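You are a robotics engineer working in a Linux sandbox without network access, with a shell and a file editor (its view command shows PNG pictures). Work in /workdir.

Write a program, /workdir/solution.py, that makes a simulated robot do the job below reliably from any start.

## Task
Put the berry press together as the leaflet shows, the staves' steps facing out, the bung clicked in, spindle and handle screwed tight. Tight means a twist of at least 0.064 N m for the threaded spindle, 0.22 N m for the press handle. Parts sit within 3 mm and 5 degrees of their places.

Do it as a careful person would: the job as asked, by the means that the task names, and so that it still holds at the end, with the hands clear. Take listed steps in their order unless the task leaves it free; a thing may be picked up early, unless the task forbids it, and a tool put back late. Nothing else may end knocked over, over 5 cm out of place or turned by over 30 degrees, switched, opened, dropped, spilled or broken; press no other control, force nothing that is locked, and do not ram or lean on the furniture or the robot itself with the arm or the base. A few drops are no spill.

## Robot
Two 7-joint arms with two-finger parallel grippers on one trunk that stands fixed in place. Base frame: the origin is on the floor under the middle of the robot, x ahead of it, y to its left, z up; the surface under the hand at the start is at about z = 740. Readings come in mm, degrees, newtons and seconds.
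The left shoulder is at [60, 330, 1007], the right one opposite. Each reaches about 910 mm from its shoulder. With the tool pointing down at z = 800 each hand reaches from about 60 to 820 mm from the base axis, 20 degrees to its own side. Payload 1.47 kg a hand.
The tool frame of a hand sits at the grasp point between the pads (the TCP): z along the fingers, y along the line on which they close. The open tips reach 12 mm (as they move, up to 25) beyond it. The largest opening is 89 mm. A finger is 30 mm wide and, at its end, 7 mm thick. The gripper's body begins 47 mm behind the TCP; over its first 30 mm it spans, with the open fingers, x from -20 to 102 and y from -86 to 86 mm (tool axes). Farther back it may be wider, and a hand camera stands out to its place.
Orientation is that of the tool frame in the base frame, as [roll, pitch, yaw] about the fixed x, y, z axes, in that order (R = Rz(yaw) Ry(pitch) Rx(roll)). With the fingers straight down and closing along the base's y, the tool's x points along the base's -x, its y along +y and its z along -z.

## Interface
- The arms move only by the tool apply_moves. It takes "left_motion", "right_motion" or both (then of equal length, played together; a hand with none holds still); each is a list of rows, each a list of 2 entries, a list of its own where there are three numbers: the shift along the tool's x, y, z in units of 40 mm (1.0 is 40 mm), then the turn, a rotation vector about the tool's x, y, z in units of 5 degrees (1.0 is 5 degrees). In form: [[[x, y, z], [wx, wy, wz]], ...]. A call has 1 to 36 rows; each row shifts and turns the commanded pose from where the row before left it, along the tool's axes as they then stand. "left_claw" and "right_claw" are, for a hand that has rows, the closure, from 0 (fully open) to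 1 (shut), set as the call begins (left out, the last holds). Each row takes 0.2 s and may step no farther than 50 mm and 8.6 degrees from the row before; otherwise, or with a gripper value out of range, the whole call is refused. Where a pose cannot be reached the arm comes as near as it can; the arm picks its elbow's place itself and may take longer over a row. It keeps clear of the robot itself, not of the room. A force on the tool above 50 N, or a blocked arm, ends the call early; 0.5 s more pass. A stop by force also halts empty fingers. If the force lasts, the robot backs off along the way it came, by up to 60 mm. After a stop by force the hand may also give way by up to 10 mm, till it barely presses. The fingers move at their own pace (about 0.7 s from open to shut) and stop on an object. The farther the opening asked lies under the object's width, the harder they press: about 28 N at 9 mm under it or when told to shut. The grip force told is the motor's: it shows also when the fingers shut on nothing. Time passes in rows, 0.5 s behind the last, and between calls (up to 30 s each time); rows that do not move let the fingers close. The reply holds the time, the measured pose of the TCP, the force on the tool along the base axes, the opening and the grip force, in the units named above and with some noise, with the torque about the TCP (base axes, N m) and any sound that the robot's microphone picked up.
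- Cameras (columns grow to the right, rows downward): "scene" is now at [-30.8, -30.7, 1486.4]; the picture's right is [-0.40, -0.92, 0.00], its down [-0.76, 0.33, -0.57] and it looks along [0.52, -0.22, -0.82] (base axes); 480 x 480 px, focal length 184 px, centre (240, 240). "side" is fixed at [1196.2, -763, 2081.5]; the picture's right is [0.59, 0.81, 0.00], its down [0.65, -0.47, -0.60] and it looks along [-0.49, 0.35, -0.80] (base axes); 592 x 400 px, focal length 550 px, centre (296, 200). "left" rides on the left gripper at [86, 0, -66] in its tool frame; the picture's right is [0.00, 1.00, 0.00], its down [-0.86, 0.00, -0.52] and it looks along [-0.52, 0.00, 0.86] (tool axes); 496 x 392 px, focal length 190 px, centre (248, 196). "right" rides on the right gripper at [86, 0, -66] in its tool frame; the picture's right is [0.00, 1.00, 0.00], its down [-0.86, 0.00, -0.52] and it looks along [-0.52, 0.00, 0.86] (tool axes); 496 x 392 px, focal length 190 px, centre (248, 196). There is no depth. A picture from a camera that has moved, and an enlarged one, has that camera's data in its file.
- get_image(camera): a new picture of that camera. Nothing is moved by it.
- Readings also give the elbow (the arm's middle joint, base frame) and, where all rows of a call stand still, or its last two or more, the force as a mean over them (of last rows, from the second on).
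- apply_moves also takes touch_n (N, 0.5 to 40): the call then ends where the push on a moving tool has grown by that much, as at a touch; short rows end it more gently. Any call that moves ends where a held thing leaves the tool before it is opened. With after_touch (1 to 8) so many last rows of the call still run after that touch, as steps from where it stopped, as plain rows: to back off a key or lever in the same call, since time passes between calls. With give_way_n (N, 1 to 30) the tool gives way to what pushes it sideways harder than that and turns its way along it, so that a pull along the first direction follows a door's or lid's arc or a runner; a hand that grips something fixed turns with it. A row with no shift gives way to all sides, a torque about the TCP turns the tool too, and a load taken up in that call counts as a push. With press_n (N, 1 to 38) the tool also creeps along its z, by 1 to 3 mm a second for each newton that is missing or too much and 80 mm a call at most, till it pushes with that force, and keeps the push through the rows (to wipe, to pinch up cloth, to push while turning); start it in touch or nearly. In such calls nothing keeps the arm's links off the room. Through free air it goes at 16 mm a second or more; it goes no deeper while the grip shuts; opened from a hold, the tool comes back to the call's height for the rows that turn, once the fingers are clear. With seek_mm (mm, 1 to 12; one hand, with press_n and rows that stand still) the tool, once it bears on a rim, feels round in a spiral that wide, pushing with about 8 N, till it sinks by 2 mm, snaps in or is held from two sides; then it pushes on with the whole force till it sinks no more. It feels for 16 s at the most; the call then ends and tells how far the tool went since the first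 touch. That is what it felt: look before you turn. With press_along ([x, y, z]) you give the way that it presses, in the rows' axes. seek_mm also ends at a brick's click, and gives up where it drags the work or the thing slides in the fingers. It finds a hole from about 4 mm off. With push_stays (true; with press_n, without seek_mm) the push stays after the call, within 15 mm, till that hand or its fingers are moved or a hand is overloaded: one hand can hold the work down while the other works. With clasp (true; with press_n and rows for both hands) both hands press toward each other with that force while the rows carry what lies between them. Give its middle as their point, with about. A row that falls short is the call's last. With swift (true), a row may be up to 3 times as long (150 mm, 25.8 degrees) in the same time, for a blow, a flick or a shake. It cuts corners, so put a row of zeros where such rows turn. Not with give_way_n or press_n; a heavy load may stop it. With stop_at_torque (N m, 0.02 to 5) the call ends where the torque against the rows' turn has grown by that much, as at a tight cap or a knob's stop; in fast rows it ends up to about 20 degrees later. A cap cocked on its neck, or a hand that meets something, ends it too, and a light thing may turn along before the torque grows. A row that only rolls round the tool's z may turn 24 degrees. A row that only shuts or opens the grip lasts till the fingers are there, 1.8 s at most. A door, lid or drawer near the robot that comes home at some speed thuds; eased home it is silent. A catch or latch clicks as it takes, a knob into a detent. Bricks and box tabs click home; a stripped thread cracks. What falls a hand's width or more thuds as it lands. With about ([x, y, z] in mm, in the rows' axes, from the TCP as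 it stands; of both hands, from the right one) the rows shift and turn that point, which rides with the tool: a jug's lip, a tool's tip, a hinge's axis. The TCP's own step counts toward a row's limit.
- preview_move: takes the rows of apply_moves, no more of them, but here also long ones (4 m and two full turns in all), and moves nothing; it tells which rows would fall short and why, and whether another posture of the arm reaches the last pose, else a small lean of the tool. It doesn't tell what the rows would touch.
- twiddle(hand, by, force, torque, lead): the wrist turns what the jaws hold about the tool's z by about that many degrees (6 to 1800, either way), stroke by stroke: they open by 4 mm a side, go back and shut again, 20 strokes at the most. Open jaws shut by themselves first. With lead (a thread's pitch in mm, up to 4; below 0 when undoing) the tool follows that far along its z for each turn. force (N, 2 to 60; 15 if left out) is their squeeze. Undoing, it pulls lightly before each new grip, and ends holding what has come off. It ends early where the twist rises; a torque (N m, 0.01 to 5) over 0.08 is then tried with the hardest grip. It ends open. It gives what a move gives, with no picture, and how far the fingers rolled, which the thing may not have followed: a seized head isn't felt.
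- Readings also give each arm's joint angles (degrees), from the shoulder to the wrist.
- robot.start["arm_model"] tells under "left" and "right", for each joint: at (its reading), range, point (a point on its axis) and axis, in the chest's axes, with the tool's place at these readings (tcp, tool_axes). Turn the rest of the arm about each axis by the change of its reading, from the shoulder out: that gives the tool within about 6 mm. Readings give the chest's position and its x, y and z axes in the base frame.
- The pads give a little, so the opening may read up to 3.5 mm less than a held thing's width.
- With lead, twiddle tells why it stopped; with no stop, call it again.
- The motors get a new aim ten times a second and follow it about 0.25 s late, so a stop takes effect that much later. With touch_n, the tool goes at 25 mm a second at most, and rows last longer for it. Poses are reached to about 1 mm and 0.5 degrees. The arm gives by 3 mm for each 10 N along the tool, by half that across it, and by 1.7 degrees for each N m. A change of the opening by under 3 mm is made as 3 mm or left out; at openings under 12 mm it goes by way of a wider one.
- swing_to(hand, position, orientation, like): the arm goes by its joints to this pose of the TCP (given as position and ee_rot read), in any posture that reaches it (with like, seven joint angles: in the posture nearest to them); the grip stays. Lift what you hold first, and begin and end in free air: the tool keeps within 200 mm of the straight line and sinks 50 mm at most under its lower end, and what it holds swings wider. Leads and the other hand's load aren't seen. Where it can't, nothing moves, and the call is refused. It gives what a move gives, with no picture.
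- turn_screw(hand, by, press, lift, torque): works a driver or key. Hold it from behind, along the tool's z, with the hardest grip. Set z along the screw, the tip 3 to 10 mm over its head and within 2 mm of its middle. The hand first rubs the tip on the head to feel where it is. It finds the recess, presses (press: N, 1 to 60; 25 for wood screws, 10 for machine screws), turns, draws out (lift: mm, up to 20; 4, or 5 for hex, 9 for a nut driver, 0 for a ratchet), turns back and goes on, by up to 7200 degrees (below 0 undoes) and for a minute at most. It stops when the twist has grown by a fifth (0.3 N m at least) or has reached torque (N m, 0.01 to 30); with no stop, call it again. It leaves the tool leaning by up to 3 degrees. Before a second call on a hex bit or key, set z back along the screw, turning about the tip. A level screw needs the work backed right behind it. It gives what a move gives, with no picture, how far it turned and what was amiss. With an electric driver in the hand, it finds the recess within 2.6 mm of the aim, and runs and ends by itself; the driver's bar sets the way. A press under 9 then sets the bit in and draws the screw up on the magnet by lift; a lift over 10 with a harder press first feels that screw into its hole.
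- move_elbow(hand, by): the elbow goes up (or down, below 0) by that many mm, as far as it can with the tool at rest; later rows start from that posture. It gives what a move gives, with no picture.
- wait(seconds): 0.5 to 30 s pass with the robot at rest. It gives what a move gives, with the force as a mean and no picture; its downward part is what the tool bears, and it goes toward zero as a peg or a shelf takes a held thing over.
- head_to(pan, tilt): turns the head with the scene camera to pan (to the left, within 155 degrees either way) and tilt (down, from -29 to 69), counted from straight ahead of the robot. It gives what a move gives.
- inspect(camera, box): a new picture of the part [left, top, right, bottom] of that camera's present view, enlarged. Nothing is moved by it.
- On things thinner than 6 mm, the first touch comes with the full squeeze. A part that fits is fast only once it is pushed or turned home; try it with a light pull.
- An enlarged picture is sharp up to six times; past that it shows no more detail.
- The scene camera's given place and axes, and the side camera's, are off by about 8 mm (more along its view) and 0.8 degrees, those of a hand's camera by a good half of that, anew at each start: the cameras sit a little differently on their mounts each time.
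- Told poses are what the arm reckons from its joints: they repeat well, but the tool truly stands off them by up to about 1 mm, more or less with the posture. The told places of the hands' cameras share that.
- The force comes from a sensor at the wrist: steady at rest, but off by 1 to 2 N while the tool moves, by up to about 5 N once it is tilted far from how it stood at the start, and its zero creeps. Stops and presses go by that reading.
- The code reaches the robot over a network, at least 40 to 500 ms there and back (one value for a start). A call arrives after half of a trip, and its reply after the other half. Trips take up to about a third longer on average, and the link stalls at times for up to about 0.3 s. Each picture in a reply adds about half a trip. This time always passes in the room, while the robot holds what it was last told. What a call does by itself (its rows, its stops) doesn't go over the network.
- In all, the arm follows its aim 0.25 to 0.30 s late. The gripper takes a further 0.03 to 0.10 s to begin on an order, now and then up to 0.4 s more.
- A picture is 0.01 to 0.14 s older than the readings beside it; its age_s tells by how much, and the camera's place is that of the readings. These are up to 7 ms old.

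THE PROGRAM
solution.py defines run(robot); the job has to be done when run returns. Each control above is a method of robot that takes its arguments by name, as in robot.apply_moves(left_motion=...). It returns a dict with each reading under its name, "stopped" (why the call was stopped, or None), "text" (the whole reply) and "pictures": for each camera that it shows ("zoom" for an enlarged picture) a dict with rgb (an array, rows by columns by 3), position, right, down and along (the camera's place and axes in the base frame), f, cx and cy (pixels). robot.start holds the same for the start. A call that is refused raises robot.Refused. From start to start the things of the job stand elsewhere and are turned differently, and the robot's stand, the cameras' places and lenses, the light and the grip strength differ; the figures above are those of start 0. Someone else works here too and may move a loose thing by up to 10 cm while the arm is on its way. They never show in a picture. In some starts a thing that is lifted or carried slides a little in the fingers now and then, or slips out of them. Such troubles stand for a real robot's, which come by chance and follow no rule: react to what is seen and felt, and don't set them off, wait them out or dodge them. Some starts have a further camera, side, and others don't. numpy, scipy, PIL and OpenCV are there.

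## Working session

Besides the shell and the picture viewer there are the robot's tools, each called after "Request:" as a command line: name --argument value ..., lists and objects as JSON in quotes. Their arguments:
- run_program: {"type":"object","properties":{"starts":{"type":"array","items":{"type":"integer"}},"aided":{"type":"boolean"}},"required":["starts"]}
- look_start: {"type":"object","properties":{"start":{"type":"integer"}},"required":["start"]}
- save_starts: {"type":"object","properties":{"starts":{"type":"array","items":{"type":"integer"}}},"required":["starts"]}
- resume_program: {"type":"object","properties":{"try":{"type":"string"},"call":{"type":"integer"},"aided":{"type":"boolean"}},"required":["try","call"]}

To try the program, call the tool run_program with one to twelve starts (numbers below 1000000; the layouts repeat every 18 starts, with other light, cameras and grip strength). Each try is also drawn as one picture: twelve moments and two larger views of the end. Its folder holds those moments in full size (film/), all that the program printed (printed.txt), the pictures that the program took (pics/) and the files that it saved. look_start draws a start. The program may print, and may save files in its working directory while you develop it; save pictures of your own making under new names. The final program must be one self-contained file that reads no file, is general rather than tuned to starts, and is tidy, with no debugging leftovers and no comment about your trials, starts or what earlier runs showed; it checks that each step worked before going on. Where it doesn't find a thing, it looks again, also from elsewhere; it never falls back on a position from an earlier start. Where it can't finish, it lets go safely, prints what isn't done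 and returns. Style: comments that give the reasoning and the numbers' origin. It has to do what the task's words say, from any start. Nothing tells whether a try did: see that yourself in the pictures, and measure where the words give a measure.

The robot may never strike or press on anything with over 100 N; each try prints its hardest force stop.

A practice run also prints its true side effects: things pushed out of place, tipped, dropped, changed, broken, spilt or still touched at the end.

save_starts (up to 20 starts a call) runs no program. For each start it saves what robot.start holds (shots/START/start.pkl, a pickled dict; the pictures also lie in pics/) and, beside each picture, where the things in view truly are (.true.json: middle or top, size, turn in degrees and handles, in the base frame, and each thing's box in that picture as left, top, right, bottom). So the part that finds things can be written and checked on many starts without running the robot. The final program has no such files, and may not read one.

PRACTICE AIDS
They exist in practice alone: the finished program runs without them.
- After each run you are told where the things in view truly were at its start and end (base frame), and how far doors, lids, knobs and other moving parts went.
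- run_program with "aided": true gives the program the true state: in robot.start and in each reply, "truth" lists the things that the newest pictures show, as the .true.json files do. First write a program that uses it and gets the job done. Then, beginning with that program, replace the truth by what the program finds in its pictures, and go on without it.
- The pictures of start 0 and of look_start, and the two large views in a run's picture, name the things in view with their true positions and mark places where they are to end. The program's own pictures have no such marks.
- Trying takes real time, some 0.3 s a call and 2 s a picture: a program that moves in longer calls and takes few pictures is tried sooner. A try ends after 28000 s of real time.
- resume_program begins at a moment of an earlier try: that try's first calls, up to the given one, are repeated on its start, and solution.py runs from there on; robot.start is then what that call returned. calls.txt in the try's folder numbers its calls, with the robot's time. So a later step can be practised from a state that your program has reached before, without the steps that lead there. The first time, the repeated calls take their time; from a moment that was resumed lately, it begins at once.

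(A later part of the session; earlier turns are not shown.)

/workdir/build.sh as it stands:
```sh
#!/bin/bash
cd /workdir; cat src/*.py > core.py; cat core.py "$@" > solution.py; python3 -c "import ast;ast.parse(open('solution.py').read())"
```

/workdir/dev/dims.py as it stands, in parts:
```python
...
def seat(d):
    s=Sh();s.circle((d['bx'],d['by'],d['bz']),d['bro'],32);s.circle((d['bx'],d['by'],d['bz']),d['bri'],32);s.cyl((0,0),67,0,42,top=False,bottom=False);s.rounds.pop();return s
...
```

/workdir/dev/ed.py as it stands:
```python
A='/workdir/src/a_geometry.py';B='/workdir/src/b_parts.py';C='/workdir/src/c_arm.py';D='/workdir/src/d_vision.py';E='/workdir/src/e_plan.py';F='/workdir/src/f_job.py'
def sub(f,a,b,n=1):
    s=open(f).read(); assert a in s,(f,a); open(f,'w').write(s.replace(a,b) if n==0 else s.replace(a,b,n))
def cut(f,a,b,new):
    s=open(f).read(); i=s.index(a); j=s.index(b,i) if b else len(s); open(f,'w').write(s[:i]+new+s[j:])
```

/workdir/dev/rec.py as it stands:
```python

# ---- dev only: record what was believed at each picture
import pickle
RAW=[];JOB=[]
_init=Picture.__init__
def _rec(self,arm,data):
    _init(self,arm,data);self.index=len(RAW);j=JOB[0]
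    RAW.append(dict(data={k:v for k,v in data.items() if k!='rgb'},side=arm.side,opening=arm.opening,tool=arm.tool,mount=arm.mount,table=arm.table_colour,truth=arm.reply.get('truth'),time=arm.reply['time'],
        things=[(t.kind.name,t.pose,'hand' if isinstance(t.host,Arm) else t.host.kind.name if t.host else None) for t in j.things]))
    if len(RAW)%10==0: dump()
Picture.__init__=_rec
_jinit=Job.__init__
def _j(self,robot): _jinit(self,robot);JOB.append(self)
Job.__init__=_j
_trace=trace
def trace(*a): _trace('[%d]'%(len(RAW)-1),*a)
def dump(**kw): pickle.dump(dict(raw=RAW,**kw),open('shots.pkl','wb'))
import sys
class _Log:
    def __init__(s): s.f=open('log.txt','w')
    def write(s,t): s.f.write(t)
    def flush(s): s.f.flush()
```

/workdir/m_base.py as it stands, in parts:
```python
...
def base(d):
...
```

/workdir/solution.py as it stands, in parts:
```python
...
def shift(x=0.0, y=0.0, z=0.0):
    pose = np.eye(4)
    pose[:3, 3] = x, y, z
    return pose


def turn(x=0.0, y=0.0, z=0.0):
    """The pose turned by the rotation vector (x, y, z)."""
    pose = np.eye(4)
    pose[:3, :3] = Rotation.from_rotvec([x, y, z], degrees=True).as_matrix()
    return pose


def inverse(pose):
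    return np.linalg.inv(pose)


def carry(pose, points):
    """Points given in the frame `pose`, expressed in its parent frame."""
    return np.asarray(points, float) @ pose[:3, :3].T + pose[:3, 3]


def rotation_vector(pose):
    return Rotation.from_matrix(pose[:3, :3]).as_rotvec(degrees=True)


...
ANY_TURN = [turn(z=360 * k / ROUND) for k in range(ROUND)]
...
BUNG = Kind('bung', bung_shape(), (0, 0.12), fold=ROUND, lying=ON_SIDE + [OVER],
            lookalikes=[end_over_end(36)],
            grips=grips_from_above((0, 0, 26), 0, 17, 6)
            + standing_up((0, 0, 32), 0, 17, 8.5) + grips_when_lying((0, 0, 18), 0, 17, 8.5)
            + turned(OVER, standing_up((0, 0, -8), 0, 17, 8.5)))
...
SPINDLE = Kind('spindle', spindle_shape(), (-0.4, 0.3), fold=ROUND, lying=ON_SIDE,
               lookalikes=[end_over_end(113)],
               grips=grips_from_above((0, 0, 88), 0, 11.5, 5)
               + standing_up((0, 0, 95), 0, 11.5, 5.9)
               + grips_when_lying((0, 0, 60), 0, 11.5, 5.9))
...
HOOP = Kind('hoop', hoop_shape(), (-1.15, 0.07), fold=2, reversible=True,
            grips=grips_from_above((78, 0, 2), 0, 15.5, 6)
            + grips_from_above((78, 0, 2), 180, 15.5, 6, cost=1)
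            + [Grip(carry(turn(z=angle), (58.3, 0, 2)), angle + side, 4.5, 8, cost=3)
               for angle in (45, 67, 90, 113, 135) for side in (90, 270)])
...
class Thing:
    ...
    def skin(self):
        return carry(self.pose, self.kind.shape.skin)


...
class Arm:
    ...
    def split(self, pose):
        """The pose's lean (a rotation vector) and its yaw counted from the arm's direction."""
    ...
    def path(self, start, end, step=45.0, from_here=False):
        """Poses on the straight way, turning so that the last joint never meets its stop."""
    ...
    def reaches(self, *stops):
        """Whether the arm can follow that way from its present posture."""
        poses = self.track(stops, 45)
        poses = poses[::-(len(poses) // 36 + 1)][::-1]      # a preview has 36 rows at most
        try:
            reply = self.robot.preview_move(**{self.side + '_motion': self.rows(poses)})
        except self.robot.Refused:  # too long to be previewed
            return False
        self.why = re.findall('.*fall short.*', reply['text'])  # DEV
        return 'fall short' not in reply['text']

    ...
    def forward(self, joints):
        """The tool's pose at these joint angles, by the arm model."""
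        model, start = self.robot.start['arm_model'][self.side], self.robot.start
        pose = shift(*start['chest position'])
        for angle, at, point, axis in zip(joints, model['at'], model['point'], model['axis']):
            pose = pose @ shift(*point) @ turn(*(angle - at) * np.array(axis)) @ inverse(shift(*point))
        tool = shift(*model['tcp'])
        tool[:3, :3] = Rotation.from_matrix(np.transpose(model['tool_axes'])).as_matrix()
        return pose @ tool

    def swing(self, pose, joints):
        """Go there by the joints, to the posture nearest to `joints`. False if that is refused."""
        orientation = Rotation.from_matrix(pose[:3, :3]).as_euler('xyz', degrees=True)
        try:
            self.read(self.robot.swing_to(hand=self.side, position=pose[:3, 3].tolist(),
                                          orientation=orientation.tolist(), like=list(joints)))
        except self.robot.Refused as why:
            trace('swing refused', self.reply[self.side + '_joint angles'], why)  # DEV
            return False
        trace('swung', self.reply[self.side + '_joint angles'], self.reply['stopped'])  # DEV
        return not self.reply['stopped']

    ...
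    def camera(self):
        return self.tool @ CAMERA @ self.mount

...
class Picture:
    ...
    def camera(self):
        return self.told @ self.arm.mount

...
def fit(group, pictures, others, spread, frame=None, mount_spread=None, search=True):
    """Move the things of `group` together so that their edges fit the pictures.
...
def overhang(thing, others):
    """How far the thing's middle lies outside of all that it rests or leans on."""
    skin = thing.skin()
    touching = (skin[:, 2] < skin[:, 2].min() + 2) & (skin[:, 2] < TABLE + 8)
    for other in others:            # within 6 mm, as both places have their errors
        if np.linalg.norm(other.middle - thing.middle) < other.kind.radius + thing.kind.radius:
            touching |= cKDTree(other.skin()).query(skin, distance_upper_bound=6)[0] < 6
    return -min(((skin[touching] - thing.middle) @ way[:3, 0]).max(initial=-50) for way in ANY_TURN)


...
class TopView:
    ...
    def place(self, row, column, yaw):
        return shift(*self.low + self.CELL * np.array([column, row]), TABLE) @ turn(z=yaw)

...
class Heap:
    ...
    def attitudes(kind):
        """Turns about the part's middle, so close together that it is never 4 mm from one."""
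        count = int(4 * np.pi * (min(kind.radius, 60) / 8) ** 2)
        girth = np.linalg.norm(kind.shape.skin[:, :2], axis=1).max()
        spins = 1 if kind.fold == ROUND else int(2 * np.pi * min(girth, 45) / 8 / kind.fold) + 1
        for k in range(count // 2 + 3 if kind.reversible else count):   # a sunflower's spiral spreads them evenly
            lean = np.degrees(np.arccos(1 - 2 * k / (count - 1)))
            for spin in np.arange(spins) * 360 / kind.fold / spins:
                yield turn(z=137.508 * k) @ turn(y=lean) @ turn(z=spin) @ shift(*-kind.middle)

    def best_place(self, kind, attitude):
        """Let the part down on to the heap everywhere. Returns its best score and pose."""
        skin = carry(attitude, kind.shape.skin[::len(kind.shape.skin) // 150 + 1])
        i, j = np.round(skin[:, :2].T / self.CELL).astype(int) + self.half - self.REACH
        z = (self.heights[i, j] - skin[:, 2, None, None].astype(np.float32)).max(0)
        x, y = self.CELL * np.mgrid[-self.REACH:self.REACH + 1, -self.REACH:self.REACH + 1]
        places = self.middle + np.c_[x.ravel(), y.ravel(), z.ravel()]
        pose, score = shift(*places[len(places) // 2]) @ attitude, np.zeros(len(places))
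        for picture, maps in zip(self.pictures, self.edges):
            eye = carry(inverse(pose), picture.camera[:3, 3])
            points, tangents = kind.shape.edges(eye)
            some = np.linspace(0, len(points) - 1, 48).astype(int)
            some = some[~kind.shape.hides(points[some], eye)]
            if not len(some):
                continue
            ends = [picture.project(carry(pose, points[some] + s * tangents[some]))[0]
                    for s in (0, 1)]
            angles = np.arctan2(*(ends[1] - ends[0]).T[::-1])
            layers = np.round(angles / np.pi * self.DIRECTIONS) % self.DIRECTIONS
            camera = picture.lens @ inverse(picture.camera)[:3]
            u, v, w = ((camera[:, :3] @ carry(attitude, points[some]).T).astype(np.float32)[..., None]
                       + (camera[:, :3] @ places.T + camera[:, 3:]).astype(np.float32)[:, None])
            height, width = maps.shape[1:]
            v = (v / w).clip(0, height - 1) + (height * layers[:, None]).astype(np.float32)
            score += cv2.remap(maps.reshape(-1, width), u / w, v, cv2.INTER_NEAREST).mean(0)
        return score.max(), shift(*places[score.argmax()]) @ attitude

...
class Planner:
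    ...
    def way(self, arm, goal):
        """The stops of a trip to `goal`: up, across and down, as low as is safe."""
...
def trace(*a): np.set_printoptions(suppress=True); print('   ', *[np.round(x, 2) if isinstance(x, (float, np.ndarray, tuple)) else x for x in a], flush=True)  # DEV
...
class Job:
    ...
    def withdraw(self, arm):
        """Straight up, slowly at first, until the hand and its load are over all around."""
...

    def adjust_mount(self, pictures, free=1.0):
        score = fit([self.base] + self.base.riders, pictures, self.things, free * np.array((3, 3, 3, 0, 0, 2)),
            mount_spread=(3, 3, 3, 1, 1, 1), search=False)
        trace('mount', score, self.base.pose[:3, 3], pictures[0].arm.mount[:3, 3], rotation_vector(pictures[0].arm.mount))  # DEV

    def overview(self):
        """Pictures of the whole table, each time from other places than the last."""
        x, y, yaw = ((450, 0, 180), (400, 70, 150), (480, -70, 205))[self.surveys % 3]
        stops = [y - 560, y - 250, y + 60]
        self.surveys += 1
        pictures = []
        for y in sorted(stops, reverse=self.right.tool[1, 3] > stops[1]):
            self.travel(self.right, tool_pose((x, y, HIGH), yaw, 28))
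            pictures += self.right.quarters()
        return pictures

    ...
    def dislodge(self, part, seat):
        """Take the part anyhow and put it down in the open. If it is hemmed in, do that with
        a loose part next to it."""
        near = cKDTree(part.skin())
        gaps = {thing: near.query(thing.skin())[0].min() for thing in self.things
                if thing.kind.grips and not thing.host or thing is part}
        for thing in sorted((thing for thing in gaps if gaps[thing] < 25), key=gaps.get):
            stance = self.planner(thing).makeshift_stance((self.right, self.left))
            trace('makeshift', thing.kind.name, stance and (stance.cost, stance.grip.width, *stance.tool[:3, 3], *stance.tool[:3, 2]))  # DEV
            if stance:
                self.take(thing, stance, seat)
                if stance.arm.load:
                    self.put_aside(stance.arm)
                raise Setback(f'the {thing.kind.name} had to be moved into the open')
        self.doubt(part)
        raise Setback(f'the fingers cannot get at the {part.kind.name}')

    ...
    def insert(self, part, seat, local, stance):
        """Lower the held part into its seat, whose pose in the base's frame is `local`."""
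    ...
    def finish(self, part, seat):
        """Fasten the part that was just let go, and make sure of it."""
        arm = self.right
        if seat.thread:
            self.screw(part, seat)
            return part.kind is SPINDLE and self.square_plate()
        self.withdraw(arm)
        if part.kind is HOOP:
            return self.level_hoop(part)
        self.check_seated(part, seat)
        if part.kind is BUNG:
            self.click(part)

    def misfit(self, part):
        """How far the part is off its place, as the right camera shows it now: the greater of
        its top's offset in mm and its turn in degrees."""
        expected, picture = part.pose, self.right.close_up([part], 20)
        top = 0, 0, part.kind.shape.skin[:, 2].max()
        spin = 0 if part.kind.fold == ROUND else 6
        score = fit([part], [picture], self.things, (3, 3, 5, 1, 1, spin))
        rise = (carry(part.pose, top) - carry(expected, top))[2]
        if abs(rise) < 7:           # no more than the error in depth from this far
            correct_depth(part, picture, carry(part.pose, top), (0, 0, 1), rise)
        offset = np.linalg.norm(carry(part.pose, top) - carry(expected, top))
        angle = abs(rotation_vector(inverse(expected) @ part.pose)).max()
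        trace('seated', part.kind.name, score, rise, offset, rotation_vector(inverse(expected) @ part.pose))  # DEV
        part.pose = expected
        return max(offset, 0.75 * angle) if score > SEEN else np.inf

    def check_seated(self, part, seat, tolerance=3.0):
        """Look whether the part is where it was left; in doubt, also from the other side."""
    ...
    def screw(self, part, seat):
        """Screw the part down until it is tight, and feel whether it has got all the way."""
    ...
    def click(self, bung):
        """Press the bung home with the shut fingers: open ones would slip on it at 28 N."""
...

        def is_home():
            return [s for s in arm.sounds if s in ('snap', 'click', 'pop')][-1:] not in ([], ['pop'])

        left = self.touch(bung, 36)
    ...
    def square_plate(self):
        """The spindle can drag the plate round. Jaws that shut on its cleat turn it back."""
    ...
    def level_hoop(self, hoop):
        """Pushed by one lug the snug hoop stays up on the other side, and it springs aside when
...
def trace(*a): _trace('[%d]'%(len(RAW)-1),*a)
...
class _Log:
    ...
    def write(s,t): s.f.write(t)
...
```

```bash
cd /workdir && cut -c1-170 $(ls -d runs/*_start239 | tail -1)/log.txt
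```

```text
    [-1] [-95.1, -5.6, 52.8, 101.1, -175.3, -82.2, 87.5] [ 306.6  518.2 1085.6]
    [-1] swing refused [-101.9, -5.4, 60.1, 100.3, -175.7, -82.2, 87.3] it found no way there; nothing moved
    [-1] swung [-95.3, -7.8, 54.5, 102.6, -158.7, -65.5, 70.5] None
    [-1] swung [-87.5, -10.8, 47.0, 105.5, -140.9, -48.8, 52.9] None
    [-1] swung [-78.3, -13.1, 39.0, 108.2, -124.3, -31.4, 35.9] None
    [-1] swung [-74.8, -16.4, 35.2, 110.6, -105.6, -15.9, 18.0] None
    [-1] swung [-63.2, -18.2, 25.5, 113.1, -89.9, 2.2, 1.3] None
    [-1] swung [-57.3, -21.2, 20.0, 115.6, -73.1, 18.7, -14.8] None
    [-1] swung [-51.7, -24.2, 14.5, 118.6, -55.0, 34.5, -32.6] None
    [-1] swung [-44.9, -26.6, 8.4, 120.8, -37.2, 51.5, -49.8] None
    [-1] swung [-37.3, -29.4, 1.6, 123.5, -20.3, 68.2, -66.8] None
    [-1] swung [-28.7, -31.9, -5.9, 125.9, -3.5, 85.1, -83.3] None
    [-1] [-28.7, -31.9, -5.9, 125.9, -3.5, 85.1, -83.3]
Giving up test over
cpu 0.535286994
```

```bash
cd /workdir && python3 - <<'E'
import sys; sys.path.insert(0,'dev')
from ed import *
sub(C,'''        except self.robot.Refused as why:
            trace('swing refused', self.reply[self.side + '_joint angles'], why)  # DEV
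''','''        except self.robot.Refused:
            trace('swing refused', self.reply[self.side + '_joint angles'])  # DEV
''')
sub(C,'''        model, start = self.robot.start['arm_model'][self.side], self.robot.start
        pose = shift(*start['chest position'])
        for angle, at, point, axis in zip(joints, model['at'], model['point'], model['axis']):
            pose = pose @ shift(*point) @ turn(*(angle - at) * np.array(axis)) @ inverse(shift(*point))
''','''        model = self.robot.start['arm_model'][self.side]
        pose = shift(*self.robot.start['chest position'])
        for angle, at, point, axis in zip(joints, model['at'], model['point'], model['axis']):
            joint = shift(*point)
            pose = pose @ joint @ turn(*(angle - at) * np.array(axis)) @ inverse(joint)
''')
cut(F,"    def adjust_mount(self","    def overview",'''    def adjust_mount(self, pictures, free=1.0):
        """Fit the camera's mount to the pictures, and if `free` also the base's place."""
        fit([self.base] + self.base.riders, pictures, self.things,
            free * np.array((3, 3, 3, 0, 0, 2)), mount_spread=(3, 3, 3, 1, 1, 1), search=False)
        trace('mount', self.base.pose[:3, 3], pictures[0].arm.mount[:3, 3], rotation_vector(pictures[0].arm.mount))  # DEV

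''')
cut(F,"        if seat.thread:\n            self.screw(part, seat)","    def misfit",'''        if seat.thread:
            self.screw(part, seat)
        else:
            self.withdraw(self.right)
        if part.kind is SPINDLE:
            self.square_plate()
        elif part.kind is HOOP:
            self.level_hoop(part)
        elif not seat.thread:
            self.check_seated(part, seat)
        if part.kind is BUNG:
            self.click(part)

''')
sub(F,'''and make sure of it."""
        arm = self.right
''','''and make sure of it."""
''')
sub(F,"if thing.kind.grips and not thing.host or thing is part}","if thing is part or (thing.kind.grips and not thing.host)}")
sub(F,'''        def is_home():
            return [s for s in arm.sounds if s in ('snap', 'click', 'pop')][-1:] not in ([], ['pop'])
''','''        def is_home():              # it snaps as it goes in, and pops as it comes out
            heard = [sound for sound in arm.sounds if sound in ('snap', 'click', 'pop')]
            return bool(heard) and heard[-1] != 'pop'
''')
sub(D,'''        for k in range(count // 2 + 3 if kind.reversible else count):   # a sunflower's spiral spreads them evenly
''','''        # A sunflower's spiral spreads the directions of its axis evenly.
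        for k in range(count // 2 + 3 if kind.reversible else count):
''')
sub(D,'''            u, v, w = ((camera[:, :3] @ carry(attitude, points[some]).T).astype(np.float32)[..., None]
                       + (camera[:, :3] @ places.T + camera[:, 3:]).astype(np.float32)[:, None])
''','''            u, v, w = (np.float32(camera[:, :3] @ carry(attitude, points[some]).T)[..., None]
                       + np.float32(camera[:, :3] @ places.T + camera[:, 3:])[:, None])
''')
sub(D,'''    return -min(((skin[touching] - thing.middle) @ way[:3, 0]).max(initial=-50) for way in ANY_TURN)''',
'''    feet = skin[touching] - thing.middle
    return -min((feet @ way[:3, 0]).max(initial=-50) for way in ANY_TURN)''')
E
cat > final.sh <<'E'
#!/bin/bash
# the deliverable: the sources without their trace lines
cd /workdir; python3 - <<'P'
import glob,re,ast
s=''.join(l for f in sorted(glob.glob('src/*.py')) for l in open(f) if not l.rstrip().endswith('# DEV'))
s=re.sub(r'\n{4,}','\n\n\n',s)
s=re.sub(r'([^\n])\n\n(# -{20,})',r'\1\n\n\n\2',s)
ast.parse(s); open('solution.py','w').write(s)
for i,l in enumerate(s.split('\n'),1):
    if len(l)>100: print('long',i,len(l),l.strip()[:60])
t=ast.parse(s)
loads={n.id for n in ast.walk(t) if isinstance(n,ast.Name) and isinstance(n.ctx,ast.Load)}|{n.attr for n in ast.walk(t) if isinstance(n,ast.Attribute) and isinstance(n.ctx,ast.Load)}
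for f in ast.walk(t):
    if isinstance(f,ast.FunctionDef):
        ld={n.id for n in ast.walk(f) if isinstance(n,ast.Name) and isinstance(n.ctx,ast.Load)}
        for v in {n.id for n in ast.walk(f) if isinstance(n,ast.Name) and isinstance(n.ctx,ast.Store)}|{a.arg for a in f.args.args}:
            if v not in ld and v not in('_','self'): print('unused',f.name,v)
        if f.name not in loads and not f.name.startswith('__') and f.name!='run': print('never called',f.name)
for n in ast.walk(t):
    if isinstance(n,ast.Attribute) and isinstance(n.ctx,ast.Store) and n.attr not in loads: print('attr unused',n.attr)
for n in t.body:
    if isinstance(n,ast.Assign):
        for v in ast.walk(n):
            if isinstance(v,ast.Name) and isinstance(v.ctx,ast.Store) and v.id not in loads: print('const unused',v.id)
print(len(s.split('\n')),'lines', [w for w in ('trace(','truth','DEV','open(') if w in s])
P
E
chmod +x final.sh; ./final.sh; ./build.sh; (timeout 550 python3 dev/mock.py 1 2 12 2>&1 | tail -8 | cut -c1-200)
```

```text
2410 lines []
           ~~~~~~~~~^^^^^^^^^^^^^^^^^^^^^^^^^^^^^^^^^^^^^^^^^^^^^^^
  File "/workdir/core.py", line 645, in play
    if self.read(self.robot.apply_moves(**options))['stopped']:
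                 ~~~~~~~~~~~~~~~~~~~~~~^^^^^^^^^^^
  File "/workdir/dev/mock.py", line 35, in apply_moves
    if f.f_code.co_name=='pick': g=f.f_locals['grip']
                                   ~~~~~~~~~~^^^^^^^^
KeyError: "local variable ''grip'' is not defined"
```

```bash
cd /workdir && cat dev/t_stock.py | cut -c1-220; cat dev/main_dev.py; cat dev/off.py | cut -c1-220
```

```text
from off import *
import re
core.trace=lambda *a:None
for run in sys.argv[1:]:
    L=Lazy(run);log=open(run+'/log.txt').read();last=int(re.search(r'\[(\d+)\] find rack',log).group(1))
    P=[L[i] for i in range(last-11,last+1)];L[last+1]
    job=make_job(L,last+1,True);t0=time.time();job.take_stock(P)
    T=truth(num(run));errs=[]
    for t in job.things:
        c=[x for x in T if t.kind.name in x['name']]
        if c and t.kind.name not in('base','bung','spindle holder'): errs.append((t.kind.name[:3],round(float(min(np.linalg.norm((t.middle-x['centre'])[:2]) for x in c)),1)))
    old=L.things(last+1)
    d=[(t.kind.name,round(float(min(np.linalg.norm(t.middle-o.middle) for o in old if o.kind is t.kind)),1)) for t in job.things]
    print(run[-3:],len(job.things),'cpu',round(time.time()-t0),'err>4',[e for e in errs if e[1]>4],'changed',[x for x in d if x[1]>3],flush=True)

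_run=run
def run(robot):
    import traceback,time
    out=sys.stdout;sys.stdout=_Log()
    try: _run(robot)
    except Exception: traceback.print_exc(file=sys.stdout)
    finally:
        dump();print('cpu',time.process_time());sys.stdout.flush();sys.stdout=out
        print(''.join(l[:150] for l in open('log.txt') if not l.startswith('    [') )[-700:])
import sys,pickle,glob,json,time
sys.path.insert(0,'/workdir')
from core import *
import core
np.set_printoptions(suppress=True,linewidth=200,precision=2)
class FA:
    def __init__(s): s.mount=STILL; s.opening=88.8; s.table_colour=None; s.side='right'
class Lazy:
    """pictures of a run, loaded on demand (run dirs from 023 on)"""
        s.raw=pickle.load(open(path+'/shots.pkl','rb'))['raw'];s.cache={};s.arms={'left':FA(),'right':FA()}
        s.files=sorted((f for f in glob.glob(path+'/pics/*.png') if '/000_' not in f),key=lambda f:int(f.split('/')[-1].split('_')[0]))
    def __len__(s): return len(s.raw)
    def __getitem__(s,i):
        r=s.raw[i];a=s.arms[r['side']];a.opening=r['opening'];a.mount=r['mount'];a.side=r['side']
        if r['table'] is not None:a.table_colour=r['table']
        if i not in s.cache:
            r['data']['rgb']=cv2.imread(s.files[i])[...,::-1].copy();p=Picture(a,r['data']);p.raw=r;s.cache[i]=p
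        return s.cache[i]
    def things(s,i):
        return [Thing(KINDS[n],p) for n,p,h in s.raw[i]['things']]
KINDS={k.name:k for k in (BASE,RACK,LEAFLET,HOLDER,STAND,BUNG,PLATE,SPINDLE,STAVE,HOOP,BLOCK,WASHER,HANDLE)}
def load(path):
    D=pickle.load(open(path+'/shots.pkl','rb'))
    arms={'left':FA(),'right':FA()};P=[]
    for r in D['raw']:
        a=arms[r['side']];a.opening=r['opening'];p=Picture(a,r['data']);p.raw=r;P.append(p)
        if r['table'] is not None:a.table_colour=r['table']
        a.mount=r['mount']
    return D,arms,P
def truth(n):
    T={}
    for f in glob.glob('/workdir/shots/%d/pics/*.true.json'%(n%18)):
        for t in json.load(open(f))['things']: T[(t['name'],tuple(t['centre']))]=t
    return list(T.values())
def overlay(p,things,others=(),scale=1):
    im=np.ascontiguousarray(p.raw['data']['rgb']).copy()
    if scale!=1: im=cv2.resize(im,None,fx=scale,fy=scale,interpolation=cv2.INTER_CUBIC)
    for t in things:
        tr=Trace(p,[t],list(others) or list(things))
        if len(tr.points):
            for u,v in p.project(tr.points)[0]:
                u,v=int(round((u+.5)*scale-.5)),int(round((v+.5)*scale-.5))
                if 0<=v<im.shape[0] and 0<=u<im.shape[1]: im[v,u]=(0,255,0)
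    return im
RUNS=sorted(glob.glob('/workdir/runs/021_*'),key=lambda s:int(s.split('start')[-1]))
def num(r): return int(r.split('start')[-1])
class NoRobot:
    def __init__(s): s.start=pickle.load(open('/workdir/shots/0/start.pkl','rb'))
def make_job(L,i,only_base=False):
    job=Job(NoRobot());r=L.raw[i]
    pool=[job.base,job.leaflet]+job.inventory;got=[]
    if only_base:
        job.base.pose=r['things'][0][1];job.things=[job.base]
    else:
        for t in pool: t.put(STILL)
        for n,p,h in r['things']:
            t=next(t for t in pool if t.kind.name==n and t not in job.things);t.put(np.array(p));job.things.append(t);got.append((t,h))
        for t,h in got:
            if h and h!='hand': t.put(t.pose,next(x for x in pool if x.kind.name==h))
    b=job.base.pose[:2,3];job.area=(b+(-249,-643),(915,b[1]+643));job.bearings=True
    return job
```

```bash
cd /workdir && sed -i "s/f.f_code.co_name=='pick'/f.f_code.co_name=='take'/" dev/mock.py && (timeout 500 python3 dev/mock.py 1 2 12 2>&1 | tail -8 | cut -c1-200) & 
cd /workdir/dev && timeout 560 python3 t_stock.py ../runs/026_start2{16,17,18,19,20,21,22,23,24,25,26,27} 2>&1 | cut -c1-200; wait
```

```text
The press is together.
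start 1 calls 461 time 749 cpu 21
The press is together.
start 2 calls 486 time 795 cpu 18
The press is together.
start 12 calls 596 time 1001 cpu 25
216 23 cpu 68 err>4 [] changed []
217 23 cpu 62 err>4 [] changed [('leaflet', 3.4)]
218 23 cpu 61 err>4 [] changed []
219 23 cpu 58 err>4 [] changed []
220 23 cpu 59 err>4 [] changed [('bung stand', 3.1), ('bung', 5.5)]
221 23 cpu 61 err>4 [] changed []
222 23 cpu 60 err>4 [] changed []
223 23 cpu 63 err>4 [] changed []
```

```bash
cd /workdir && ./build.sh dev/rec.py dev/main_dev.py && rm -rf dev/src_047 && cp -r src dev/src_047 && df -h /workdir | tail -1 && du -sh runs
```

```text
/dev/vda        252G  4.3G   77G   6% /
2.9G	runs
```

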